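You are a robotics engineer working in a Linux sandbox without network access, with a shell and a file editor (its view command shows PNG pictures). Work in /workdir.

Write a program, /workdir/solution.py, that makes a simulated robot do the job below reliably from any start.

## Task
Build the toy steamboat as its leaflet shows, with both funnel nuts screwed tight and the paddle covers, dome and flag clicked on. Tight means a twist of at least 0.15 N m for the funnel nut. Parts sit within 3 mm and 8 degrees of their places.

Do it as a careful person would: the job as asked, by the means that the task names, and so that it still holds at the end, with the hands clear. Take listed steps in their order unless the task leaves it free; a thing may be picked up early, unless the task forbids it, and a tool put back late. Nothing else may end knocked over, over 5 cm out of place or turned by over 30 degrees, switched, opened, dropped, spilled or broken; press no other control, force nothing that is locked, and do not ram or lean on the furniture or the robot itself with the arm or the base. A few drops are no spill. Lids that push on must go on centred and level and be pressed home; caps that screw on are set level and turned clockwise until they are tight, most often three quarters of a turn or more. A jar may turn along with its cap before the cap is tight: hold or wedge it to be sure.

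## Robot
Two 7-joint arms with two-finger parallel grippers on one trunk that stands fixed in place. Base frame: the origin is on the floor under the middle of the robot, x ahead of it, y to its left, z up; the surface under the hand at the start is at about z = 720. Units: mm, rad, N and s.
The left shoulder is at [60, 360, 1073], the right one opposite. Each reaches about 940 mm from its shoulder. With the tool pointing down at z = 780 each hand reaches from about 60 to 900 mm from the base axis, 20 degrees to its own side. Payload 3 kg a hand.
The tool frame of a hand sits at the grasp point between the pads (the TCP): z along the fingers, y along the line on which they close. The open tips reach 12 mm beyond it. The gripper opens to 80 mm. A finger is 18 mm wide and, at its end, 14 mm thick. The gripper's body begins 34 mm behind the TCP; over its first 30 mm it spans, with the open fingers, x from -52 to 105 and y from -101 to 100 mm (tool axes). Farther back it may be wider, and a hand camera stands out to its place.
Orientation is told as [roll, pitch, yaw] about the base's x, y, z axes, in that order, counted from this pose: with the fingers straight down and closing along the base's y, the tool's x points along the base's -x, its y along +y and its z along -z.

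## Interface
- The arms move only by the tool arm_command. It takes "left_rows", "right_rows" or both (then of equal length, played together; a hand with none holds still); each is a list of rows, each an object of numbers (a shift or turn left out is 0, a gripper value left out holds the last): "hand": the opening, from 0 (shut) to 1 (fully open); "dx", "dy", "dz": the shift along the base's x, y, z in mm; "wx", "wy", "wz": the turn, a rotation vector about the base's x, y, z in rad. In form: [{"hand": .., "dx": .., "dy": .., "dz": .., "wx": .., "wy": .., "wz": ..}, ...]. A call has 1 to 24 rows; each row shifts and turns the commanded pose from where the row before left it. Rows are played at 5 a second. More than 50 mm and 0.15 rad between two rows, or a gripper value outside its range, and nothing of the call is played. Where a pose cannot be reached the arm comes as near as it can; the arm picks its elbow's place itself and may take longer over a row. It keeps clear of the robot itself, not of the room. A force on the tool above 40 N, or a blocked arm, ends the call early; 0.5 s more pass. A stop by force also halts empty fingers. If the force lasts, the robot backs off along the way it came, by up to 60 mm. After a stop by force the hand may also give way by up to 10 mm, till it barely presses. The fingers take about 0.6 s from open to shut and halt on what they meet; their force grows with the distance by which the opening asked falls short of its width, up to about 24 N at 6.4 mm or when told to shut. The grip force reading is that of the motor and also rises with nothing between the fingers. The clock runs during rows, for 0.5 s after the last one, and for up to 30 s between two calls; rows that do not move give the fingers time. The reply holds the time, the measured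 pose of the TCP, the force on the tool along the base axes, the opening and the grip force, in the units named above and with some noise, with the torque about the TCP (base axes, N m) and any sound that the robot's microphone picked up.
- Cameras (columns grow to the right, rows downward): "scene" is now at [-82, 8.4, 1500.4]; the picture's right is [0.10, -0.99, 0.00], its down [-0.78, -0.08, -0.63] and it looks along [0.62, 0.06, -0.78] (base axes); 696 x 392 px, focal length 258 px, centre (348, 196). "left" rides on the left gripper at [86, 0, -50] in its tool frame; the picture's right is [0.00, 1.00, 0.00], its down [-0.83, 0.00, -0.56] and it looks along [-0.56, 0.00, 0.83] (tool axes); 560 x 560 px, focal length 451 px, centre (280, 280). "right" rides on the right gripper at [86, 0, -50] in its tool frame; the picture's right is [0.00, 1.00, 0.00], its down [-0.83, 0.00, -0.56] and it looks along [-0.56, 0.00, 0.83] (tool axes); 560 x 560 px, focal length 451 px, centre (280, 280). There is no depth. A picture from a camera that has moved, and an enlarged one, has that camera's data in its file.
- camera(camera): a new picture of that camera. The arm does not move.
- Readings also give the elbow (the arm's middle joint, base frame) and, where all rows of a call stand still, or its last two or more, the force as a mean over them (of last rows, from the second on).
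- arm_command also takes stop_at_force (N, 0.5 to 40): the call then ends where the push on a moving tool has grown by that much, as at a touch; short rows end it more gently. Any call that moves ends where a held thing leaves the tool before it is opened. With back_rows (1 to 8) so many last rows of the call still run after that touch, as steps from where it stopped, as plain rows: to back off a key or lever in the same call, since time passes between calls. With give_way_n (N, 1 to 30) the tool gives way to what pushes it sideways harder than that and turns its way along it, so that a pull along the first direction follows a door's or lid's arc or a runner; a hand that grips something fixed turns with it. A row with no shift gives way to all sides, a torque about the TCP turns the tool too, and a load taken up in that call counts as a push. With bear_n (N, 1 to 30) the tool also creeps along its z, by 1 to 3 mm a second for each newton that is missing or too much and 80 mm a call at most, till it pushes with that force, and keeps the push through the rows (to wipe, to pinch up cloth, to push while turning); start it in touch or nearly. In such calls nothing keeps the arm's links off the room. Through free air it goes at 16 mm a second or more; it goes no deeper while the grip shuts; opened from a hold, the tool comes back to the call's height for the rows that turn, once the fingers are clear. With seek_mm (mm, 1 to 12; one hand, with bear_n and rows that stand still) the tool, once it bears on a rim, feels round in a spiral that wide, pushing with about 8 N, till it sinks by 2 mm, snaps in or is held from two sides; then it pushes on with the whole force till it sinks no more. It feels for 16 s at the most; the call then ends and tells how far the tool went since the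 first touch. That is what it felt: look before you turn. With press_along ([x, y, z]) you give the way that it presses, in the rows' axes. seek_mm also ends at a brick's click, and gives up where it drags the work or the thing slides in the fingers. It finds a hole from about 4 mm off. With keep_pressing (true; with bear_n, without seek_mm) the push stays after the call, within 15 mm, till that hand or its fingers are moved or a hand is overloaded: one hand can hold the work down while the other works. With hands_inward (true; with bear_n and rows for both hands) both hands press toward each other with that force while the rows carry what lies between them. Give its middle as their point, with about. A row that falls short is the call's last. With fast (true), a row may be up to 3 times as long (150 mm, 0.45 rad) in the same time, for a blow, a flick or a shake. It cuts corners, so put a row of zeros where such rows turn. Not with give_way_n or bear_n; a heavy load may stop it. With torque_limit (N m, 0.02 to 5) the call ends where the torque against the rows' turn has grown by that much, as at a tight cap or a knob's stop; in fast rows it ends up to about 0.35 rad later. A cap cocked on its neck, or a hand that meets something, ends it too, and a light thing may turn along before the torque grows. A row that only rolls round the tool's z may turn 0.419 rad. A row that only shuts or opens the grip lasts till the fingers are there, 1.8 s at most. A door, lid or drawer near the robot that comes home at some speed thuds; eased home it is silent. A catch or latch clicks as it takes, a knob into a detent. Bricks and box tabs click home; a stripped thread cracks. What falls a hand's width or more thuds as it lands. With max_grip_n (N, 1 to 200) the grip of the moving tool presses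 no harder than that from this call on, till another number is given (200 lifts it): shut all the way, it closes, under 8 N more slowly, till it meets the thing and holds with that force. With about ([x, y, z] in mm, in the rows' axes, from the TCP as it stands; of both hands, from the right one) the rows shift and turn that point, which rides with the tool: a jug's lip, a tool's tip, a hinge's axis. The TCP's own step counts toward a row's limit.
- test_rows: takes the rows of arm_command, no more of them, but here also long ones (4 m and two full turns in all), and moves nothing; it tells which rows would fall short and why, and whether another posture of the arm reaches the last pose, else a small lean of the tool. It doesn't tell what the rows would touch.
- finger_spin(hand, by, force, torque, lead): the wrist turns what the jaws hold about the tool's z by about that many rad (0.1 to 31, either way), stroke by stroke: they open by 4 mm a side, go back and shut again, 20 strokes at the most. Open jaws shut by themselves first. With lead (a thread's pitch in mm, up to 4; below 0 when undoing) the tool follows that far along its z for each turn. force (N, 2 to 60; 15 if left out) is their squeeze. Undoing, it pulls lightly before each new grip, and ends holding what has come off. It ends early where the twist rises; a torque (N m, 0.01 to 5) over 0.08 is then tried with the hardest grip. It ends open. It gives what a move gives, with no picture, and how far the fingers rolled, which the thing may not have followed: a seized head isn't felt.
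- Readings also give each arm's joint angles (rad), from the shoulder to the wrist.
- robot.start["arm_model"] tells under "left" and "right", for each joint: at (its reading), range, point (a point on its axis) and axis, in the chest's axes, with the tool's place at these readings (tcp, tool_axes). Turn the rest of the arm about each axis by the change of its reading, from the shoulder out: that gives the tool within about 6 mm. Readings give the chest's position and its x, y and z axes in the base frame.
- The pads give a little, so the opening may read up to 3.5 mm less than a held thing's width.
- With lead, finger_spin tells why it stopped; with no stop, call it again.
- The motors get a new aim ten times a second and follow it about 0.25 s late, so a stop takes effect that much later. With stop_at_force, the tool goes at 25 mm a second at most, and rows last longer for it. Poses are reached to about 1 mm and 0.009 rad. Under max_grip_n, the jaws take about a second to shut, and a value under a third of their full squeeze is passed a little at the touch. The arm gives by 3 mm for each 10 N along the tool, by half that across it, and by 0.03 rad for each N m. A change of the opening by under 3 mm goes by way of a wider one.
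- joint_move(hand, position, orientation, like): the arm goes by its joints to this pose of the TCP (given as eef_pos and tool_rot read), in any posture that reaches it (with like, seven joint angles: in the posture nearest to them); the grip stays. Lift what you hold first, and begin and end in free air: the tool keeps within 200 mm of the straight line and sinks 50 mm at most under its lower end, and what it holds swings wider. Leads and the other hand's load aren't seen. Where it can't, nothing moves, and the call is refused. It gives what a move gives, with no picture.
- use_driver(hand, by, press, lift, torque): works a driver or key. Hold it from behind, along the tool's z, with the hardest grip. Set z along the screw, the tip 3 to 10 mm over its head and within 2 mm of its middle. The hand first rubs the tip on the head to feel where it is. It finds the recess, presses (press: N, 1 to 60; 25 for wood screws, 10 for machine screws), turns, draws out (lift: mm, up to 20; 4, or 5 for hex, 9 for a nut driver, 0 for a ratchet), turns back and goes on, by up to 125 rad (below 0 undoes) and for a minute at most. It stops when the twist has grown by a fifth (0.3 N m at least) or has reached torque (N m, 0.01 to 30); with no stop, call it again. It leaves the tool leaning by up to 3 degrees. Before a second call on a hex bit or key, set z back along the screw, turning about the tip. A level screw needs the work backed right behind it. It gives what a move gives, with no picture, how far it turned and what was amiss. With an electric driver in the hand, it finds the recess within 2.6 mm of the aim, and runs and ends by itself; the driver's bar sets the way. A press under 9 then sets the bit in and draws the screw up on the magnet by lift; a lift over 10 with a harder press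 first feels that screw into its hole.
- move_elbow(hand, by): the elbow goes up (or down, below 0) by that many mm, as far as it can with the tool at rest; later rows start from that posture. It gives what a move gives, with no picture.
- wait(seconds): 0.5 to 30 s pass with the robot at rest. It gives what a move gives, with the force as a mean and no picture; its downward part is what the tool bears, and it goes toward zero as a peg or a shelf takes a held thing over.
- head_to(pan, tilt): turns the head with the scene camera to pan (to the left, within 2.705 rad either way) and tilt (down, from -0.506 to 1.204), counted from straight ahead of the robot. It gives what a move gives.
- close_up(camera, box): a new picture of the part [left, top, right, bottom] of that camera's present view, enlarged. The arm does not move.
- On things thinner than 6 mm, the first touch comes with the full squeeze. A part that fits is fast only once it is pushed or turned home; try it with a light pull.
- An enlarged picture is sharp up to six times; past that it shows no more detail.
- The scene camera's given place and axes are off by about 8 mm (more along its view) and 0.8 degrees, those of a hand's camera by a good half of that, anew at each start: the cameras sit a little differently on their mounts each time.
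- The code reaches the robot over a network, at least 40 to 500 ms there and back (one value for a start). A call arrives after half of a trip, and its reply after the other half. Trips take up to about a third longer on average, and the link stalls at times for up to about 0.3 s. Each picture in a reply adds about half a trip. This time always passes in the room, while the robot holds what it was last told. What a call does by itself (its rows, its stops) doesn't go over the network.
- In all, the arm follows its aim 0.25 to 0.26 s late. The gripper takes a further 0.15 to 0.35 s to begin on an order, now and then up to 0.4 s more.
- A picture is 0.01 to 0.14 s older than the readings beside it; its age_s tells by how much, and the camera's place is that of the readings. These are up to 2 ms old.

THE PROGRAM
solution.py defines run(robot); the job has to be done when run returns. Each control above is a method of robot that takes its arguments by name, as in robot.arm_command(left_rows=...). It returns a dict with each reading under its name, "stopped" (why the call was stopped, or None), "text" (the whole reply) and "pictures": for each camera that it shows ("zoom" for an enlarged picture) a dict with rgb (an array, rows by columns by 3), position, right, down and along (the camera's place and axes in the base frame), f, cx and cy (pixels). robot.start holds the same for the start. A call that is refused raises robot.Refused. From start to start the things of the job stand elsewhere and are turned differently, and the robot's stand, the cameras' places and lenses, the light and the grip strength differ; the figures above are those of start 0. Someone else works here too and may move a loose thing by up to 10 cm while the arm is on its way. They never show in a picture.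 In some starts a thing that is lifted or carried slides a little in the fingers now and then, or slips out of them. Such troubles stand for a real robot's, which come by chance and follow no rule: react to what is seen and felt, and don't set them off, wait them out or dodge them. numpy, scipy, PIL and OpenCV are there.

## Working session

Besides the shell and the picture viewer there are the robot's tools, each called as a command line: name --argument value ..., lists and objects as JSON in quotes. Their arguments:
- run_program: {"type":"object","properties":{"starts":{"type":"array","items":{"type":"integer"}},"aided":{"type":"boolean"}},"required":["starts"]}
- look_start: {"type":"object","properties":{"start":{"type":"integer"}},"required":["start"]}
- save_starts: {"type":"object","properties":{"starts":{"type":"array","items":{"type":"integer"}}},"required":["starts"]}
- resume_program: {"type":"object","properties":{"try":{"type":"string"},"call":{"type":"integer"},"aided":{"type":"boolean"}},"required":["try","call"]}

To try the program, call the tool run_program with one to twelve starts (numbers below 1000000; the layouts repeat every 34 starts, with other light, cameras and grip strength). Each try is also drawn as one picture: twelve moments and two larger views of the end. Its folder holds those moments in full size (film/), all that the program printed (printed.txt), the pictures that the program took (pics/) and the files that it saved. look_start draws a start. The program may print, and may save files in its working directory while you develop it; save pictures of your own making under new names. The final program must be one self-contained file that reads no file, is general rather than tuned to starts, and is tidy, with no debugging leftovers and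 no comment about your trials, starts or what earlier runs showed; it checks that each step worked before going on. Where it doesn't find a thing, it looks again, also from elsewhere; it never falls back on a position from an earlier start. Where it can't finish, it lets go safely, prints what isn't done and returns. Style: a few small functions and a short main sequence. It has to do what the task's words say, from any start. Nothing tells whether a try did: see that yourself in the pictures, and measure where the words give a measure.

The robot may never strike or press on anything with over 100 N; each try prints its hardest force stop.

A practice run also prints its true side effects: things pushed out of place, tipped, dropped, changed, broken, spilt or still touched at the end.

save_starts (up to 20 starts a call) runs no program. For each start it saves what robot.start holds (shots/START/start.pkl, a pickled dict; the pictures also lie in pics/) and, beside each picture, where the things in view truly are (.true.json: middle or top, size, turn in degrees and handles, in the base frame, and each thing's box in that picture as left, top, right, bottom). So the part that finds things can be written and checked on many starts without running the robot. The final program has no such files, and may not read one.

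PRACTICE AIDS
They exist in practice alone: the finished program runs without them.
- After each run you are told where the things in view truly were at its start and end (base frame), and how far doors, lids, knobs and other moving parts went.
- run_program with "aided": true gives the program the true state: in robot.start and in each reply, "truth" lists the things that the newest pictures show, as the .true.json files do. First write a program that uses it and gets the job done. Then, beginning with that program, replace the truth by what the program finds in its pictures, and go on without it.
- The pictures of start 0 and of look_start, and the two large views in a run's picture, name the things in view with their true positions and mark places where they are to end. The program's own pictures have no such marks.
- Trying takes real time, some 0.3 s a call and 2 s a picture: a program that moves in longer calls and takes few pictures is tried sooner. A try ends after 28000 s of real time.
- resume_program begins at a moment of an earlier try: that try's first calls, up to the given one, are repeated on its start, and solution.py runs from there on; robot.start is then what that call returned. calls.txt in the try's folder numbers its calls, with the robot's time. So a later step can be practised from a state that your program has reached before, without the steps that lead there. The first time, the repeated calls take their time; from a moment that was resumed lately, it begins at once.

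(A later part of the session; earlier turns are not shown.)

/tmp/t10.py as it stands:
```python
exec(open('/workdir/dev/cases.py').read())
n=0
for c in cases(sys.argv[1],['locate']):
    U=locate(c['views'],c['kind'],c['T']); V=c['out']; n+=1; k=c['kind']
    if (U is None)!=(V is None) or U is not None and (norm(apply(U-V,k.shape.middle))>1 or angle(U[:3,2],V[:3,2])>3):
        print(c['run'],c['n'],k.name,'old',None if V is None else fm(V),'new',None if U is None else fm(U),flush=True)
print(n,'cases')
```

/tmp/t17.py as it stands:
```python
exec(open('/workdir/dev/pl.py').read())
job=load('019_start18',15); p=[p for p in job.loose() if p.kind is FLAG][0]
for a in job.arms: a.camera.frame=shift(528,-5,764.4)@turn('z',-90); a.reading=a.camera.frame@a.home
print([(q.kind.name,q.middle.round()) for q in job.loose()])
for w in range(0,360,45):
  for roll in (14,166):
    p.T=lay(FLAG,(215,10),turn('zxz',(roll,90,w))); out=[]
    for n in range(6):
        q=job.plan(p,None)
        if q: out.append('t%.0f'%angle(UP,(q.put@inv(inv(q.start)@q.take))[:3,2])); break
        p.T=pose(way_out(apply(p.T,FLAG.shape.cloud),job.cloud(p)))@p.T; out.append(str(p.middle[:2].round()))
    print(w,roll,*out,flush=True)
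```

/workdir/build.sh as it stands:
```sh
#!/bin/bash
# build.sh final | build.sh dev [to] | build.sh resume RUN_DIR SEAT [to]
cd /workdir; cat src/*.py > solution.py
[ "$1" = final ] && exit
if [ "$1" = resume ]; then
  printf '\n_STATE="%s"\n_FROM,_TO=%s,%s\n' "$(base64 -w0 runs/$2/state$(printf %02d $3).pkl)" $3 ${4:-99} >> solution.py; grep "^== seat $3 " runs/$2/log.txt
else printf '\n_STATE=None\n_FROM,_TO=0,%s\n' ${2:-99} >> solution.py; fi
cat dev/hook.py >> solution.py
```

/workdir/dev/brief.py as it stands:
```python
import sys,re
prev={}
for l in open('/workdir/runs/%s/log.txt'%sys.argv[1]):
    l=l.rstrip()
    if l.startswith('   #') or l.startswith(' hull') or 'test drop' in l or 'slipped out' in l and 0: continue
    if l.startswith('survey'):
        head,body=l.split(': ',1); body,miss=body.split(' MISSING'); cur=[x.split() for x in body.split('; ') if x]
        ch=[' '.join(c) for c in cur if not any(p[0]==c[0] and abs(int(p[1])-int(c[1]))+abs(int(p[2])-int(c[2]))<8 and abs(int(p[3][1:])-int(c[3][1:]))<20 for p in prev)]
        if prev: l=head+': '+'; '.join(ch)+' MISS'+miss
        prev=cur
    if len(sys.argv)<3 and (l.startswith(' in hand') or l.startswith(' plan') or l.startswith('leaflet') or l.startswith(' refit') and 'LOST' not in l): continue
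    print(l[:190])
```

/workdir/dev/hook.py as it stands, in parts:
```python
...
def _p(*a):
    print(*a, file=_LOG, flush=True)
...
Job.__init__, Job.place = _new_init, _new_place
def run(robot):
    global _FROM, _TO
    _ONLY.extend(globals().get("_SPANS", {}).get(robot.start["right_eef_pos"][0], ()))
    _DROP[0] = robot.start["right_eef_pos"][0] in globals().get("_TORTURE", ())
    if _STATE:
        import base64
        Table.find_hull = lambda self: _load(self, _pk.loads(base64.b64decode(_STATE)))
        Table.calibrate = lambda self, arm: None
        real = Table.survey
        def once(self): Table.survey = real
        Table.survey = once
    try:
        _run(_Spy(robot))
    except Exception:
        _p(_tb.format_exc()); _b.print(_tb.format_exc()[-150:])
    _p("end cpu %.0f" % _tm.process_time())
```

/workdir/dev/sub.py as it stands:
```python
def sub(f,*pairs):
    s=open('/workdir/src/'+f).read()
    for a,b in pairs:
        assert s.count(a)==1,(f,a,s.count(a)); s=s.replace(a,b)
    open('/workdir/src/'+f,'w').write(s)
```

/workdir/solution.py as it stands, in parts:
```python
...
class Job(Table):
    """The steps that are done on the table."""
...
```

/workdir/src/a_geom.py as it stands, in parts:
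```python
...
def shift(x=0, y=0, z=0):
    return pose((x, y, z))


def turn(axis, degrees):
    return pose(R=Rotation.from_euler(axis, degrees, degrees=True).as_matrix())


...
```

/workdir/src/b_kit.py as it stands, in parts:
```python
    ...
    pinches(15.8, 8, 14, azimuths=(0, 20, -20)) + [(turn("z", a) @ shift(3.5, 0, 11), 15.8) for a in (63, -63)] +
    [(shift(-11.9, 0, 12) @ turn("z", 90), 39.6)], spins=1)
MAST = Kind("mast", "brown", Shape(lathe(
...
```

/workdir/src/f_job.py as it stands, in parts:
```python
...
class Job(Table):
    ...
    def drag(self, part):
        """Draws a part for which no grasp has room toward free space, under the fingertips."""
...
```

```bash
cd /workdir; export OMP_NUM_THREADS=1; python - <<'P'
exec(open('/workdir/dev/sub.py').read())
sub('b_kit.py',('''    [(shift(-11.9, 0, 12) @ turn("z", 90), 39.6)], spins=1)''','''    [(shift(-11.9, 0, 12) @ turn("z", 90), 39.6)] + [(shift(z=11.5) @ turn("x", a), 23) for a in (90, -90)], spins=1)'''))
P
cat dev/cases.py | head -20; timeout 550 python /tmp/t17.py; cat /tmp/t9.out
```

```text
exec(open('/workdir/dev/lib.py').read())
KINDS={k.name:k for k in SEARCH_ORDER+[LEAFLET,HULL]}
def case(f):
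    c=pickle.load(open(f,'rb')); vs=[]
    for d in c['views']:
        v=View.__new__(View); cam=Camera(None,'x',None); cam.frame,cam.mount,cam.lens,cam.tint,cam.offset=d['cam']
        v.camera,v.told,v.told_f,v.centre=cam,d['told'],d['f'],d['centre']; v.rgb=cv2.imdecode(d['png'],1); v.size=np.array(v.rgb.shape[1::-1]); v.maps={}
        v.blockers=[]
        for n,T in d['blockers']:
            if n=='fixtures': v.blockers+=[(HULL.shape,T),(PLATE,T),(HOLDERS,T)]
            else: v.blockers.append((dict(finger=FINGER,plate=PLATE,holders=HOLDERS).get(n) or KINDS[n].shape,T))
        vs.append(v)
    c['views']=vs; c['kind']=KINDS[c['kind']]; c['n']=int(f[-7:-4]); c['run']=f.split('/')[-2]; return c
def cases(pattern,what=None,kind=None):
    for f in sorted(glob.glob('/workdir/runs/%s/case*.pkl'%pattern)):
        c=pickle.load(open(f,'rb'))
        if (what is None or c['what'] in what) and (kind is None or kind in c['kind']): yield case(f)
def fm(T):
    l = np.degrees(lean_of(T)); return "[%.1f %.1f %.1f | %.1f %.1f %.1f]" % (*T[:3, 3], *l[:2], np.degrees(np.arctan2(T[1, 0] - T[0, 1], T[0, 0] + T[1, 1])))
[('orange lifebuoy', array([ 266., -140.,  -29.])), ('white lifebuoy', array([373., -86., -38.])), ('purple lifebuoy', array([ 141., -128.,  -30.])), ('flag', array([246.,  59., -23.]))]
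0 14 t90
0 166 t90
45 14 t25
45 166 [223. -34.] t25
90 14 t25
90 166 t43
135 14 [238. -29.] t25
135 166 t25
180 14 t90
180 166 t90
225 14 [223. -34.] t90
225 166 t90
270 14 [207. -34.] t32
270 166 t38
315 14 t38
315 166 [238. -29.] t90
019_start0 31s
  old cabin 30 -133 t0; roof 35 -217 t0; wheelhouse -188 -269 t16; cover -238 -74 t0; cover -331 -122 t0; wheel -211 -208 t90; wheel -210 -128 t90; dome 280 -204 t0; funnel -361 -234 t0; funnel -55 -268 t0; duck 287 163 t0; nut -90 -149 t0; nut 222 -255 t30; mast 286 52 t0; orange 121 -208 t0; white  437 -186 t9; purple 402 -62 t0; flag 375 -239 t0; ballast 209 -197 t0 MISSING []
  new cabin 30 -133 t0; roof 35 -217 t0; wheelhouse -188 -269 t16; cover -238 -74 t0; cover -331 -122 t0; wheel -211 -208 t90; wheel -210 -128 t90; dome 280 -204 t0; funnel -361 -234 t0; funnel -55 -268 t0; duck 287 163 t0; nut -90 -149 t0; nut 222 -255 t30; mast 286 52 t0; orange 121 -208 t0; white  437 -186 t9; purple 402 -62 t0; flag 375 -239 t0; ballast 209 -197 t0 []
019_start6 31s
  old cabin 30 -133 t0; roof 34 -217 t0; wheelhouse -145 -244 t0; cover -264 -54 t11; cover -215 30 t0; wheel -210 -128 t90; wheel -210 -208 t90; dome 299 -109 t0; funnel -303 -194 t0; funnel -302 -128 t0; duck 319 164 t0; nut -109 -120 t0; nut 298 10 t0; mast 286 52 t0; orange 410 -166 t0; white  210 -139 t0; purple 401 -227 t0; flag 357 71 t0; ballast 271 -275 t89 MISSING []
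  new cabin 30 -133 t0; roof 34 -217 t0; wheelhouse -145 -244 t0; cover -215 30 t0; cover -264 -54 t11; wheel -210 -128 t90; wheel -210 -208 t90; dome 299 -109 t0; funnel -303 -194 t0; funnel -302 -128 t0; duck 319 164 t0; nut -109 -120 t0; nut 298 10 t0; mast 286 52 t0; orange 410 -166 t0; white  210 -139 t0; purple 401 -227 t0; flag 357 71 t0; ballast 271 -275 t89 []
019_start14 18s
  old cabin 299 -231 t0; roof 34 -217 t0; wheelhouse -129 -149 t0; cover -226 -40 t0; cover -232 77 t0; wheel -211 -128 t90; wheel -211 -208 t90; dome 400 -42 t0; funnel -295 -199 t0; funnel 167 -266 t91; duck 328 46 t0; nut 425 -142 t0; nut -63 -264 t0; mast 286 52 t0; orange 312 101 t24; white  142 -117 t0; purple 226 -21 t0; flag 7 -133 t0; ballast -122 -261 t26 MISSING []
  new cabin 299 -231 t0; roof 34 -217 t0; wheelhouse -129 -149 t0; cover -226 -40 t0; cover -232 77 t0; wheel -211 -128 t90; wheel -211 -208 t90; dome 400 -42 t4; funnel -295 -199 t0; funnel 167 -266 t91; duck 328 46 t0; nut 425 -142 t0; nut -63 -264 t0; mast 286 52 t0; orange 312 101 t24; white  142 -117 t0; purple 226 -21 t0; flag 7 -133 t0; ballast -122 -261 t26 []
```

```bash
cd /workdir; export OMP_NUM_THREADS=1; timeout 570 python dev/mc.py 101 420 15 > /tmp/mc101.out 2>&1; grep -c ^OK /tmp/mc101.out; grep side /tmp/mc101.out | cut -c1-200 | sort | tail -30; tail -18 /tmp/t9.out | cut -c1-460
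```

```text
70
OK   2 15 flag side 18 (528, -5) [222  20] aside r 18>52 t25 | seat r 0>0 4s
OK   2 15 flag side 18 (678, 145) [216 117] aside r 18>58 t19 | seat r 0>0 1s
OK   2 15 flag side 18 (678, 145) [219  73] aside r 18>58 t19 | seat r 0>0 4s
OK   2 15 flag side 6 (528, -5) [282  20] aside r 18>52 t25 | seat r 0>0 4s
OK   2 15 flag side 6 (528, -5) [415  64] aside r 18>52 t25 | seat r 0>0 6s
OK   2 15 flag side 6 (528, 145) [404  40] aside r 18>58 t19 | seat l 0>0 6s
OK   2 15 flag side 6 (578, 45) [346  35] aside r 18>58 t19 | seat l 0>0 1s
OK   2 15 flag side 6 (578, 45) [378  59] aside r 18>58 t19 | seat l 0>0 7s
OK   2 15 flag side 6 (628, 95) [207  30] aside r 18>58 t19 | seat r 0>0 3s
OK   2 15 flag side 6 (628, 95) [358  95] aside r 18>58 t19 | seat r 0>0 4s
OK   2 15 flag side 6 (628, 95) [364  68] aside r 18>58 t19 | seat r 0>0 5s
OK   2 15 flag side 6 (678, -5) [350  72] aside r 18>58 t19 | seat r 0>0 2s
OK   2 15 flag side 6 (678, 145) [282  28] aside r 18>58 t19 | seat r 0>0 1s
OK   3 15 flag side 0 (528, -5) [ 347 -160] aside r 18>34 t43 | aside l 18>58 t19 | seat l 0>0 24s
OK   3 15 flag side 0 (628, 95) [ 357 -184] aside r 14>0 t90 | aside r 18>58 t19 | seat r 0>0 14s
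OK   3 15 flag side 14 (528, 145) [  62 -128] aside r 14>0 t90 | aside l 18>58 t19 | seat l 0>0 15s
OK   3 15 flag side 14 (528, 145) [107 -95] aside r 13>34 t56 | aside l 18>58 t19 | seat l 0>0 12s
OK   3 15 flag side 14 (678, 145) [ -40 -166] aside l 18>34 t43 | aside r 18>58 t19 | seat r 0>0 19s
OK   3 15 flag side 14 (678, 145) [115 -78] aside r 13>34 t56 | aside l 18>58 t19 | seat r 0>0 14s
OK   3 15 flag side 18 (528, -5) [206  49] aside r 2>0 t90 | aside l 18>58 t19 | seat l 0>0 15s
OK   3 15 flag side 18 (528, -5) [233  -2] aside r 2>0 t90 | aside r 18>52 t25 | seat l 0>0 12s
OK   3 15 flag side 18 (528, 145) [188  70] aside r 26>0 t90 | aside r 18>58 t19 | seat r 0>0 8s
OK   3 15 flag side 18 (528, 145) [270 115] aside r 14>0 t90 | aside r 18>58 t19 | seat l 0>0 15s
OK   3 15 flag side 18 (678, 145) [226  44] aside r 2>0 t90 | aside r 18>58 t19 | seat r 0>0 10s
OK   3 15 flag side 18 (678, 145) [239  34] aside r 14>0 t90 | aside r 18>58 t19 | seat r 0>0 11s
OK   3 15 flag side 18 (678, 145) [256  37] aside r 14>0 t90 | aside l 18>58 t19 | seat r 0>0 13s
OK   3 15 flag side 6 (678, 145) [240  26] aside r 2>0 t90 | aside l 18>58 t19 | seat r 0>0 12s
OK   3 15 flag side 6 (678, 145) [259  33] aside r 14>0 t90 | aside l 18>58 t19 | seat r 0>0 10s
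OK   4 15 flag side 18 (628, 95) [253  43] drag | aside r 11>0 t90 | aside l 18>58 t19 | seat r 0>0 11s
OK   4 15 flag side 18 (628, 95) [264  13] aside r 18>34 t43 | aside r 13>34 t56 | aside l 18>58 t19 | seat r 0>0 18s
  new cabin 30 -133 t0; roof 34 -217 t0; wheelhouse -145 -244 t0; cover -215 30 t0; cover -264 -54 t11; wheel -210 -128 t90; wheel -210 -208 t90; dome 299 -109 t0; funnel -303 -194 t0; funnel -302 -128 t0; duck 319 164 t0; nut -109 -120 t0; nut 298 10 t0; mast 286 52 t0; orange 410 -166 t0; white  210 -139 t0; purple 401 -227 t0; flag 357 71 t0; ballast 271 -275 t89 []
019_start14 18s
  old cabin 299 -231 t0; roof 34 -217 t0; wheelhouse -129 -149 t0; cover -226 -40 t0; cover -232 77 t0; wheel -211 -128 t90; wheel -211 -208 t90; dome 400 -42 t0; funnel -295 -199 t0; funnel 167 -266 t91; duck 328 46 t0; nut 425 -142 t0; nut -63 -264 t0; mast 286 52 t0; orange 312 101 t24; white  142 -117 t0; purple 226 -21 t0; flag 7 -133 t0; ballast -122 -261 t26 MISSING []
  new cabin 299 -231 t0; roof 34 -217 t0; wheelhouse -129 -149 t0; cover -226 -40 t0; cover -232 77 t0; wheel -211 -128 t90; wheel -211 -208 t90; dome 400 -42 t4; funnel -295 -199 t0; funnel 167 -266 t91; duck 328 46 t0; nut 425 -142 t0; nut -63 -264 t0; mast 286 52 t0; orange 312 101 t24; white  142 -117 t0; purple 226 -21 t0; flag 7 -133 t0; ballast -122 -261 t26 []
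019_start18 31s
  old cabin 30 -133 t0; roof 35 -217 t0; wheelhouse -184 -22 t0; cover -227 62 t0; cover -332 -74 t0; wheel -211 -208 t90; wheel -211 -128 t90; dome 407 -170 t0; funnel -125 -116 t0; funnel -322 -237 t0; duck 310 -68 t0; nut 140 -268 t0; nut -58 -211 t0; mast 286 51 t0; orange 265 -140 t0; white  372 -86 t0; purple 141 -127 t0; flag 245 58 t0; ballast 340 -241 t0 MISSING []
  new cabin 30 -133 t0; roof 35 -217 t0; wheelhouse -184 -22 t0; cover -227 62 t0; cover -332 -75 t0; wheel -211 -208 t90; wheel -211 -128 t90; dome 407 -170 t0; funnel -125 -116 t0; funnel -322 -237 t0; duck 310 -68 t0; nut 140 -268 t0; nut -58 -211 t0; mast 286 51 t0; orange 265 -140 t0; white  372 -86 t0; purple 141 -127 t0; flag 245 58 t0; ballast 340 -241 t0 []
019_start19 34s
  old cabin 30 -133 t0; roof 35 -217 t0; wheelhouse -325 -77 t89; cover -342 -127 t0; cover -217 107 t0; wheel -211 -128 t90; wheel -211 -208 t90; dome 218 -209 t0; funnel 124 -265 t0; funnel -93 -159 t0; duck 364 0 t86; nut 332 -123 t28; nut -68 -245 t0; mast 286 52 t0; orange 285 -54 t0; white  402 -45 t0; purple 301 -253 t30; flag 273 -136 t0; ballast 406 -146 t0 MISSING []
  new cabin 30 -133 t0; roof 35 -217 t0; wheelhouse -325 -77 t89; cover -342 -127 t0; cover -213 100 t13; wheel -211 -128 t90; wheel -211 -208 t90; dome 218 -209 t0; funnel 124 -265 t0; funnel -93 -159 t0; duck 364 0 t86; nut 332 -123 t28; nut -68 -245 t0; mast 286 52 t0; orange 285 -54 t0; white  402 -45 t0; purple 301 -253 t30; flag 273 -136 t0; ballast 406 -146 t0 []
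019_start13 31s
  old cabin 29 -133 t0; roof 34 -217 t0; wheelhouse -179 11 t0; cover -315 -12 t0; cover -83 -206 t0; wheel -211 -128 t90; wheel -211 -208 t90; dome 319 -233 t0; funnel -116 -271 t0; funnel -296 -267 t0; duck 237 -186 t0; nut 179 -188 t0; nut 258 -133 t0; mast 286 52 t0; orange 238 -260 t26; white  328 92 t24; purple 134 -131 t0; flag 243 110 t87; ballast 397 -17 t0 MISSING []
  new cabin 29 -133 t0; roof 34 -217 t0; wheelhouse -179 11 t0; cover -83 -206 t0; cover -315 -12 t0; wheel -211 -128 t90; wheel -211 -208 t90; dome 319 -233 t0; funnel -116 -271 t0; funnel -296 -267 t0; duck 237 -186 t0; nut 179 -188 t0; nut 258 -133 t0; mast 286 52 t0; orange 238 -260 t26; white  328 92 t24; purple 134 -131 t0; flag 243 110 t87; ballast 397 -17 t0 []
Traceback (most recent call last):
  File "/tmp/t9.py", line 6, in <module>
    job=load(run,0); job.parts=[]
  File "<string>", line 6, in load
FileNotFoundError: [Errno 2] No such file or directory: '/workdir/runs/020_start1/state00.pkl'
```

```bash
cd /workdir; export OMP_NUM_THREADS=1; ./build.sh dev; (python /tmp/t10.py '020_*' > /tmp/t10.out 2>&1 &); TROUBLE=lie,slide,drop,move timeout 570 python dev/mock.py 1 0 9 2>&1 | tail -12; cat /tmp/t10.out
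```

```text
Not done: funnel nut, funnel nut, wheelhouse, duck, mast, dome, flag, orange lifebuoy, whi
mock: 217s real, 381s sim; not seated: ['wheelhouse', 'dome', 'duck', 'funnel nut', 'funnel nut', 'mast', 'orange lifebuoy', 'whi
020_start1 13 cabin old [15.6 -161.1 -38.6 | -61.9 -4.6 -173.7] new [16.1 -151.0 -8.1 | -177.4 -30.2 14.9]
020_start1 16 cabin old [16.0 -161.7 -39.4 | -63.7 -5.0 -175.0] new [16.1 -150.9 -8.1 | -179.2 16.6 -15.0]
020_start1 40 cabin old None new [2.1 1.3 34.4 | -179.3 -15.7 10.5]
151 cases
```

```bash
cd /workdir; export OMP_NUM_THREADS=1; (TROUBLE=lie,slide,drop,move timeout 570 python dev/mock.py 3 12 16 > /tmp/m3.out 2>&1 &); TROUBLE=lie,slide,drop,move timeout 570 python dev/mock.py 2 9 19 2>&1 | tail -12 | cut -c1-300; cat /tmp/m3.out | cut -c1-300; grep -h "MOCK\|PRINT\|FAILED" /tmp/mock[123]/log.txt | cut -c1-150
```

```text
Not done: ballast, paddle wheel, paddle wheel, paddle cover, paddle cover, cabin, roof, fu
mock: 147s real, 241s sim; not seated: ['cabin', 'roof', 'wheelhouse', 'paddle cover', 'paddle cover', 'paddle wheel', 'paddle wh
MOCK slide
MOCK slide
MOCK slide
MOCK slide
MOCK slide
MOCK slide
MOCK slide
PRINT Not done: funnel nut, funnel nut, wheelhouse, duck, mast, dome, flag, orange lifebuoy, white lifebuoy, purple lifebuoy
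PRINT mock: 217s real, 381s sim; not seated: ['wheelhouse', 'dome', 'duck', 'funnel nut', 'funnel nut', 'mast', 'orange lifebuoy', 'white lifebuoy', '
PRINT the fingers did not meet the wheelhouse
PRINT the fingers did not meet the wheelhouse
PRINT the fingers did not meet the wheelhouse
PRINT the fingers did not meet the wheelhouse
MOCK move ballast
PRINT the fingers did not meet the wheelhouse
PRINT the fingers did not meet the wheelhouse
PRINT the fingers did not meet the wheelhouse
PRINT the fingers did not meet the wheelhouse
MOCK move cabin
PRINT the fingers did not meet the wheelhouse
PRINT the fingers did not meet the wheelhouse
PRINT the fingers did not meet the wheelhouse
PRINT the fingers did not meet the wheelhouse
MOCK slide
PRINT Not done: ballast, paddle wheel, paddle wheel, paddle cover, paddle cover, cabin, roof, funnel, funnel, funnel nut, funnel nut, wheelhouse, oran
PRINT mock: 147s real, 241s sim; not seated: ['cabin', 'roof', 'wheelhouse', 'paddle cover', 'paddle cover', 'paddle wheel', 'paddle wheel', 'funnel',
```

```bash
cd /workdir; grep -v "^   #" /tmp/mock2/log.txt | sed -n '/seat 11/,$p' | head -24 | cut -c1-420; grep -n "^==" /tmp/mock2/log.txt; ps aux | grep mock | head
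```

```text
== seat 11 wheelhouse after call 103 cpu 87
 plan wheelhouse seat  NONE 0.8s
 plan wheelhouse aside  NONE 0.6s
 refit wheelhouse  [-212.7 -235.0 -16.1 | -6.7 89.8 97] moved 0.3 sup 0.69 sc 0.59 0.72 img 7
 plan wheelhouse seat  NONE 0.8s
 plan wheelhouse aside  NONE 0.8s
 plan wheelhouse aside ['paddle wheel', 'paddle wheel', 'funnel'] NONE 0.5s
PRINT the fingers did not meet the wheelhouse
survey 8: cabin 30 -133 t0; roof 34 -218 t0; wheelhouse -189 -233 t90; cover -190 -20 t0; cover -330 -123 t0; wheel -210 -127 t90; wheel -210 -207 t90; dome 280 -205 t0; funnel -55 -238 t91; funnel -360 -235 t89; duck 289 163 t90; mast 286 51 t0; orange 120 -209 t0; white  437 -186 t0; purple 401 -62 t0; flag 378 -229 t89; ballast 207 -198 t95 MISSING []
 plan wheelhouse seat  NONE 0.5s
 plan wheelhouse aside  NONE 0.5s
 refit wheelhouse  [-212.7 -235.0 -16.1 | -6.7 89.8 97] moved 0.3 sup 0.69 sc 0.59 0.72 img 9
 plan wheelhouse seat  NONE 0.8s
 plan wheelhouse aside  NONE 0.8s
 plan wheelhouse aside ['paddle wheel', 'paddle wheel', 'funnel'] NONE 0.5s
PRINT the fingers did not meet the wheelhouse
survey 10: cabin 30 -133 t0; roof 34 -218 t0; wheelhouse -189 -233 t90; cover -190 -20 t0; cover -330 -123 t0; wheel -210 -127 t90; wheel -210 -207 t90; dome 280 -205 t0; funnel -55 -238 t91; funnel -360 -235 t89; duck 289 163 t90; mast 286 51 t0; orange 120 -209 t0; white  437 -186 t0; purple 401 -62 t0; flag 378 -229 t89; ballast 207 -198 t95 MISSING []
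 plan wheelhouse seat  NONE 0.6s
 plan wheelhouse aside  NONE 0.6s
 refit wheelhouse  [-212.7 -235.0 -16.1 | -6.7 89.8 97] moved 0.3 sup 0.69 sc 0.59 0.72 img 11
 plan wheelhouse seat  NONE 0.8s
 plan wheelhouse aside  NONE 0.7s
 plan wheelhouse aside ['paddle wheel', 'paddle wheel', 'funnel'] NONE 0.5s
PRINT the fingers did not meet the wheelhouse
16:== seat 9 funnel nut after call 48 cpu 61
39:== seat 10 funnel nut after call 74 cpu 74
64:== seat 11 wheelhouse after call 103 cpu 87
agent     7420  0.0  0.0   4320  2688 ?        S    03:32   0:00 grep mock
```

```bash
cd /workdir; export OMP_NUM_THREADS=1; (TROUBLE=slide,drop,move timeout 570 python dev/mock.py 5 > /tmp/m5.out 2>&1 &); timeout 570 python dev/mock.py 4 2>&1 | tail -12 | cut -c1-300; sleep 45; cat /tmp/m5.out | cut -c1-300; grep -h "MOCK\|PRINT\|FAILED" /tmp/mock[45]/log.txt | cut -c1-150
```

```text
The steamboat is built.
mock: 385s real, 640s sim; not seated: []
the right arm did not arrive: the held thing left the tool
the flag slipped out of the fingers
The steamboat is built.
mock: 417s real, 696s sim; not seated: []
PRINT The steamboat is built.
PRINT mock: 385s real, 640s sim; not seated: []
MOCK move ballast
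MOCK slide
MOCK slide
MOCK slide
MOCK move orange lifebuoy
MOCK slide
MOCK slide
MOCK slide
MOCK drop
PRINT the right arm did not arrive: the held thing left the tool
PRINT the flag slipped out of the fingers
MOCK slide
MOCK move white lifebuoy
MOCK slide
PRINT The steamboat is built.
PRINT mock: 417s real, 696s sim; not seated: []
```

```bash
cd /workdir; python - <<'P'
s=open('dev/hook.py').read()
s=s.replace('''def run(robot):
    global _FROM, _TO
''','''_DRAGS, _approach = set(), Job.approach
def _new_approach(self, part, seat):
    plan = _approach(self, part, seat)
    if part.kind.name in _DRAGS:
        _DRAGS.remove(part.kind.name); _p("TEST DRAG", part.kind.name, part.middle); self.drag(part); _p("  dragged to", part.middle); plan = _approach(self, part, seat)
    return plan
Job.approach = _new_approach
def run(robot):
    global _FROM, _TO
    _DRAGS.update(globals().get("_DRAG", {}).get(robot.start["right_eef_pos"][0], ()))
''')
open('dev/hook.py','w').write(s)
P
./build.sh dev; echo '_DRAG={523.8:["ballast","paddle cover","funnel nut","duck","dome","flag","white lifebuoy"]}' >> solution.py; python -c "
import ast;ast.parse(open('/workdir/solution.py').read())"; rm -rf /tmp/src_v4; cp -r src /tmp/src_v4
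```

```text
(no output)
```

run_program --starts '[11,13,19,10,5,7]'

```text
start 11: the program ran to its end; ended at 1656 s after 818 calls; force stops 0; side effects: none; picture: runs/021_start11/film.png
truly, at the start (base frame, mm): ballast weight middle [825.0, -157.0, 731.0], turned -176.0 degrees; steamboat cabin middle [495.0, 115.0, 743.0], turned -88.0 degrees; cabin roof middle [411.0, 110.0, 741.0], turned -90.0 degrees; steamboat funnel middle [412.0, 491.0, 737.0], turned -47.0 degrees; paddle wheel middle [500.0, 356.0, 759.0], turned -90.0 degrees; steamboat funnel middle [678.0, 437.0, 737.0], turned 42.0 degrees; paddle wheel middle [420.0, 356.0, 759.0], turned -90.0 degrees; steamboat wheelhouse middle [480.0, 222.0, 753.0], turned -57.0 degrees; steamboat mast middle [680.0, -140.0, 768.0], turned -90.0 degrees; orange lifebuoy middle [605.0, -262.0, 725.0], turned 133.0 degrees; white lifebuoy middle [568.0, -92.0, 734.0], turned -106.0 degrees; purple lifebuoy middle [560.0, -177.0, 734.0], turned 168.0 degrees; duck captain middle [544.0, -296.0, 741.0], turned -11.0 degrees; funnel nut middle [669.0, -98.0, 736.0], turned 133.0 degrees; paddle cover middle [514.0, 475.0, 732.0], turned -21.0 degrees; funnel nut middle [368.0, 211.0, 732.0], turned 81.0 degrees
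truly, at the end (base frame, mm): steamboat cabin middle [629.0, 144.0, 779.0], turned -89.0 degrees; cabin roof middle [629.0, 144.0, 797.0], turned -89.0 degrees; steamboat funnel middle [629.0, 115.0, 818.0], turned -47.0 degrees; steamboat funnel middle [628.0, 172.0, 818.0], turned 43.0 degrees; steamboat wheelhouse middle [630.0, 60.0, 789.0], turned -103.0 degrees; steamboat mast middle [631.0, -29.0, 804.0], turned -90.0 degrees; orange lifebuoy middle [627.0, 226.0, 770.0], turned 58.0 degrees; white lifebuoy middle [627.0, 226.0, 781.0], turned 59.0 degrees; purple lifebuoy middle [628.0, 226.0, 792.0], turned -43.0 degrees; duck captain middle [631.0, 12.0, 786.0], turned -89.0 degrees; funnel nut middle [628.0, 172.0, 841.0], turned 117.0 degrees; paddle cover middle [562.0, 143.0, 777.0], turned -89.0 degrees; funnel nut middle [629.0, 115.0, 841.0], turned -1.0 degrees; paddle cover middle [694.0, 144.0, 777.0], turned -89.0 degrees; wheelhouse dome middle [630.0, 60.0, 816.0], turned -119.0 degrees; steamboat flag middle [631.0, -17.0, 843.0], turned -90.0 degrees
the ballast is not in sight
the funnel nut is no longer where it was
the funnel nut is not in sight
the funnel nut is not in sight
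the funnel nut is not in sight
The steamboat is built.

start 13: the program ran to its end; ended at 1401 s after 692 calls; force stops 0; side effects: none; picture: runs/021_start13/film.png
truly, at the start (base frame, mm): ballast weight middle [660.0, -401.0, 731.0], turned 143.0 degrees; steamboat cabin middle [545.0, -35.0, 743.0], turned -88.0 degrees; cabin roof middle [461.0, -40.0, 741.0], turned -90.0 degrees; steamboat funnel middle [412.0, 291.0, 737.0], turned 63.0 degrees; paddle wheel middle [550.0, 206.0, 759.0], turned -90.0 degrees; steamboat funnel middle [407.0, 111.0, 737.0], turned 9.0 degrees; paddle wheel middle [470.0, 206.0, 759.0], turned -90.0 degrees; steamboat wheelhouse middle [690.0, 175.0, 753.0], turned -2.0 degrees; steamboat mast middle [730.0, -290.0, 768.0], turned -90.0 degrees; orange lifebuoy middle [419.0, -244.0, 731.0], turned -102.0 degrees; white lifebuoy middle [769.0, -331.0, 731.0], turned 105.0 degrees; purple lifebuoy middle [547.0, -139.0, 734.0], turned -152.0 degrees; duck captain middle [493.0, -243.0, 750.0], turned 142.0 degrees; funnel nut middle [491.0, -184.0, 736.0], turned -79.0 degrees; paddle cover middle [666.0, 311.0, 732.0], turned 172.0 degrees; funnel nut middle [545.0, -263.0, 736.0], turned 81.0 degrees
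truly, at the end (base frame, mm): ballast weight middle [678.0, -7.0, 776.0], turned -143.0 degrees; steamboat cabin middle [678.0, -6.0, 779.0], turned -90.0 degrees; cabin roof middle [678.0, -6.0, 797.0], turned -90.0 degrees; steamboat funnel middle [678.0, -36.0, 818.0], turned 62.0 degrees; steamboat funnel middle [678.0, 22.0, 818.0], turned 9.0 degrees; steamboat wheelhouse middle [679.0, -89.0, 789.0], turned -76.0 degrees; steamboat mast middle [679.0, -180.0, 804.0], turned -89.0 degrees; orange lifebuoy middle [678.0, 75.0, 770.0], turned 134.0 degrees; white lifebuoy middle [678.0, 75.0, 781.0], turned -81.0 degrees; purple lifebuoy middle [676.0, 76.0, 792.0], turned -78.0 degrees; duck captain middle [679.0, -138.0, 786.0], turned -90.0 degrees; funnel nut middle [678.0, 23.0, 841.0], turned -96.0 degrees; paddle cover middle [612.0, -7.0, 777.0], turned 91.0 degrees; funnel nut middle [678.0, -35.0, 841.0], turned 61.0 degrees; paddle cover middle [744.0, -6.0, 777.0], turned -89.0 degrees; wheelhouse dome middle [679.0, -89.0, 816.0], turned -21.0 degrees
The steamboat is built.

start 19: the program ran to its end; ended at 1523 s after 775 calls; force stops 0; side effects: none; picture: runs/021_start19/film.png
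truly, at the start (base frame, mm): ballast weight middle [483.0, -409.0, 731.0], turned -84.0 degrees; steamboat cabin middle [495.0, -35.0, 743.0], turned -88.0 degrees; cabin roof middle [411.0, -40.0, 741.0], turned -90.0 degrees; steamboat funnel middle [364.0, -129.0, 737.0], turned 155.0 degrees; paddle wheel middle [500.0, 206.0, 759.0], turned -90.0 degrees; steamboat funnel middle [469.0, 88.0, 746.0], turned -161.0 degrees; paddle wheel middle [420.0, 206.0, 759.0], turned -90.0 degrees; steamboat wheelhouse middle [552.0, 321.0, 739.0], turned 6.0 degrees; steamboat mast middle [680.0, -290.0, 768.0], turned -90.0 degrees; orange lifebuoy middle [574.0, -289.0, 734.0], turned -86.0 degrees; white lifebuoy middle [583.0, -406.0, 725.0], turned -98.0 degrees; purple lifebuoy middle [376.0, -306.0, 733.0], turned -70.0 degrees; duck captain middle [631.0, -368.0, 733.0], turned 164.0 degrees; funnel nut middle [506.0, -337.0, 733.0], turned 72.0 degrees; paddle cover middle [501.0, 338.0, 732.0], turned -95.0 degrees; funnel nut middle [384.0, 63.0, 736.0], turned -3.0 degrees
truly, at the end (base frame, mm): steamboat cabin middle [628.0, -6.0, 779.0], turned -89.0 degrees; cabin roof middle [628.0, -6.0, 797.0], turned -89.0 degrees; steamboat funnel middle [629.0, -35.0, 818.0], turned 156.0 degrees; steamboat funnel middle [628.0, 23.0, 818.0], turned -161.0 degrees; steamboat wheelhouse middle [629.0, -88.0, 789.0], turned 41.0 degrees; steamboat mast middle [630.0, -180.0, 804.0], turned -89.0 degrees; orange lifebuoy middle [627.0, 76.0, 770.0], turned -71.0 degrees; white lifebuoy middle [627.0, 77.0, 781.0], turned -97.0 degrees; purple lifebuoy middle [628.0, 76.0, 792.0], turned 170.0 degrees; duck captain middle [630.0, -138.0, 786.0], turned -90.0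 degrees; funnel nut middle [628.0, -35.0, 841.0], turned 51.0 degrees; paddle cover middle [562.0, -7.0, 777.0], turned -89.0 degrees; funnel nut middle [627.0, 23.0, 841.0], turned -25.0 degrees; paddle cover middle [694.0, -5.0, 777.0], turned -89.0 degrees; wheelhouse dome middle [629.0, -88.0, 816.0], turned 127.0 degrees; steamboat flag middle [630.0, -167.0, 843.0], turned -90.0 degrees
the hand met something on its way to the duck
The steamboat is built.

start 10: the program ran to its end; ended at 1584 s after 794 calls; force stops 0; side effects: none; picture: runs/021_start10/film.png
truly, at the start (base frame, mm): ballast weight middle [254.0, 109.0, 734.0], turned 95.0 degrees; steamboat cabin middle [328.0, -175.0, 743.0], turned 178.0 degrees; cabin roof middle [311.0, 10.0, 741.0], turned -90.0 degrees; steamboat funnel middle [445.0, 399.0, 737.0], turned -113.0 degrees; paddle wheel middle [400.0, 256.0, 759.0], turned -90.0 degrees; steamboat funnel middle [297.0, 169.0, 746.0], turned 64.0 degrees; paddle wheel middle [320.0, 256.0, 759.0], turned -90.0 degrees; steamboat wheelhouse middle [332.0, 108.0, 753.0], turned -41.0 degrees; steamboat mast middle [580.0, -240.0, 768.0], turned -90.0 degrees; orange lifebuoy middle [468.0, -188.0, 734.0], turned 51.0 degrees; white lifebuoy middle [277.0, -249.0, 733.0], turned -60.0 degrees; purple lifebuoy middle [471.0, -358.0, 725.0], turned -28.0 degrees; duck captain middle [365.0, -109.0, 750.0], turned -99.0 degrees; funnel nut middle [390.0, -42.0, 736.0], turned 106.0 degrees; paddle cover middle [480.0, 261.0, 741.0], turned 131.0 degrees; funnel nut middle [460.0, -267.0, 736.0], turned -149.0 degrees
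truly, at the end (base frame, mm): steamboat cabin middle [528.0, 43.0, 779.0], turned -91.0 degrees; cabin roof middle [528.0, 43.0, 797.0], turned -91.0 degrees; steamboat funnel middle [528.0, 14.0, 818.0], turned -115.0 degrees; steamboat funnel middle [529.0, 73.0, 818.0], turned 64.0 degrees; steamboat wheelhouse middle [526.0, -39.0, 789.0], turned -41.0 degrees; steamboat mast middle [524.0, -130.0, 804.0], turned -90.0 degrees; orange lifebuoy middle [530.0, 126.0, 770.0], turned 36.0 degrees; white lifebuoy middle [530.0, 125.0, 781.0], turned 83.0 degrees; purple lifebuoy middle [530.0, 126.0, 792.0], turned 77.0 degrees; duck captain middle [526.0, -89.0, 786.0], turned -90.0 degrees; funnel nut middle [529.0, 73.0, 841.0], turned 87.0 degrees; paddle cover middle [462.0, 45.0, 777.0], turned 88.0 degrees; funnel nut middle [528.0, 15.0, 841.0], turned -171.0 degrees; paddle cover middle [594.0, 42.0, 777.0], turned -91.0 degrees; wheelhouse dome middle [526.0, -39.0, 816.0], turned 162.0 degrees; steamboat flag middle [525.0, -118.0, 843.0], turned -92.0 degrees
the left arm did not arrive: stopped in row 5 (left hand): the held thing left the tool; t
the ballast slipped out of the fingers
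The steamboat is built.

start 5: the program ran to its end; ended at 2635 s after 1331 calls; force stops 0; side effects: none; picture: runs/021_start5/film.png
truly, at the start (base frame, mm): ballast weight middle [577.0, -316.0, 740.0], turned 147.0 degrees; steamboat cabin middle [445.0, -35.0, 743.0], turned -88.0 degrees; cabin roof middle [361.0, -40.0, 741.0], turned -90.0 degrees; steamboat funnel middle [465.0, 66.0, 746.0], turned -44.0 degrees; paddle wheel middle [450.0, 206.0, 759.0], turned -90.0 degrees; steamboat funnel middle [418.0, 315.0, 737.0], turned -144.0 degrees; paddle wheel middle [370.0, 206.0, 759.0], turned -90.0 degrees; steamboat wheelhouse middle [541.0, 166.0, 753.0], turned -107.0 degrees; steamboat mast middle [630.0, -290.0, 768.0], turned -90.0 degrees; orange lifebuoy middle [537.0, -380.0, 725.0], turned -83.0 degrees; white lifebuoy middle [309.0, -146.0, 725.0], turned 160.0 degrees; purple lifebuoy middle [392.0, -280.0, 734.0], turned -171.0 degrees; duck captain middle [507.0, -254.0, 750.0], turned -20.0 degrees; funnel nut middle [370.0, 75.0, 736.0], turned 174.0 degrees; paddle cover middle [726.0, 250.0, 732.0], turned 179.0 degrees; funnel nut middle [420.0, -341.0, 732.0], turned -8.0 degrees
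truly, at the end (base frame, mm): steamboat cabin middle [578.0, -6.0, 779.0], turned -89.0 degrees; cabin roof middle [578.0, -7.0, 797.0], turned -89.0 degrees; steamboat funnel middle [577.0, 22.0, 818.0], turned -42.0 degrees; steamboat funnel middle [579.0, -36.0, 818.0], turned -158.0 degrees; steamboat wheelhouse middle [580.0, -90.0, 789.0], turned -108.0 degrees; steamboat mast middle [581.0, -180.0, 804.0], turned -90.0 degrees; orange lifebuoy middle [577.0, 76.0, 770.0], turned 22.0 degrees; purple lifebuoy middle [577.0, 75.0, 792.0], turned -171.0 degrees; duck captain middle [581.0, -138.0, 786.0], turned -88.0 degrees; funnel nut middle [577.0, 22.0, 841.0], turned 154.0 degrees; paddle cover middle [644.0, -6.0, 777.0], turned 91.0 degrees; funnel nut middle [578.0, -36.0, 841.0], turned 168.0 degrees; paddle cover middle [512.0, -8.0, 777.0], turned 91.0 degrees; wheelhouse dome middle [580.0, -90.0, 816.0], turned 46.0 degrees; steamboat flag middle [563.0, 206.0, 734.0], turned -60.0 degrees
the left arm did not arrive: stopped in row 9 (left hand): the held thing left the tool; t
the roof slipped out of the fingers
the left arm did not arrive: stopped in row 12 (left hand): the held thing left the tool; 
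the funnel slipped out of the fingers
FAILED 15
Not done: flag

start 7: the program ran to its end; ended at 1571 s after 719 calls; force stops 0; side effects: none; picture: runs/021_start7/film.png
truly, at the start (base frame, mm): ballast weight middle [635.0, -184.0, 731.0], turned -132.0 degrees; steamboat cabin middle [395.0, 65.0, 743.0], turned -88.0 degrees; cabin roof middle [311.0, 60.0, 741.0], turned -90.0 degrees; steamboat funnel middle [466.0, -134.0, 746.0], turned -71.0 degrees; paddle wheel middle [400.0, 306.0, 759.0], turned -90.0 degrees; steamboat funnel middle [292.0, 245.0, 746.0], turned -176.0 degrees; paddle wheel middle [320.0, 306.0, 759.0], turned -90.0 degrees; steamboat wheelhouse middle [346.0, 432.0, 744.0], turned -5.0 degrees; steamboat mast middle [580.0, -190.0, 768.0], turned -90.0 degrees; orange lifebuoy middle [402.0, -179.0, 734.0], turned 123.0 degrees; white lifebuoy middle [315.0, -205.0, 734.0], turned -137.0 degrees; purple lifebuoy middle [433.0, -279.0, 725.0], turned 82.0 degrees; duck captain middle [582.0, -135.0, 750.0], turned -140.0 degrees; funnel nut middle [267.0, 195.0, 732.0], turned 78.0 degrees; paddle cover middle [379.0, 190.0, 741.0], turned 73.0 degrees; funnel nut middle [391.0, -120.0, 736.0], turned -43.0 degrees
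truly, at the end (base frame, mm): steamboat cabin middle [526.0, 93.0, 779.0], turned -90.0 degrees; cabin roof middle [526.0, 93.0, 797.0], turned -90.0 degrees; steamboat funnel middle [526.0, 65.0, 818.0], turned -73.0 degrees; steamboat funnel middle [526.0, 122.0, 818.0], turned -178.0 degrees; steamboat wheelhouse middle [526.0, 11.0, 789.0], turned -51.0 degrees; steamboat mast middle [527.0, -80.0, 804.0], turned -92.0 degrees; orange lifebuoy middle [527.0, 175.0, 770.0], turned -163.0 degrees; white lifebuoy middle [527.0, 174.0, 781.0], turned -45.0 degrees; purple lifebuoy middle [527.0, 175.0, 792.0], turned -170.0 degrees; duck captain middle [526.0, -39.0, 786.0], turned -90.0 degrees; funnel nut middle [527.0, 122.0, 841.0], turned -16.0 degrees; paddle cover middle [593.0, 93.0, 777.0], turned 90.0 degrees; funnel nut middle [526.0, 64.0, 841.0], turned -64.0 degrees; paddle cover middle [461.0, 94.0, 777.0], turned 90.0 degrees; wheelhouse dome middle [526.0, 11.0, 816.0], turned -64.0 degrees; steamboat flag middle [527.0, -68.0, 843.0], turned -90.0 degrees
the paddle wheel could not be picked up
the paddle cover slipped out of the fingers
The steamboat is built.
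```

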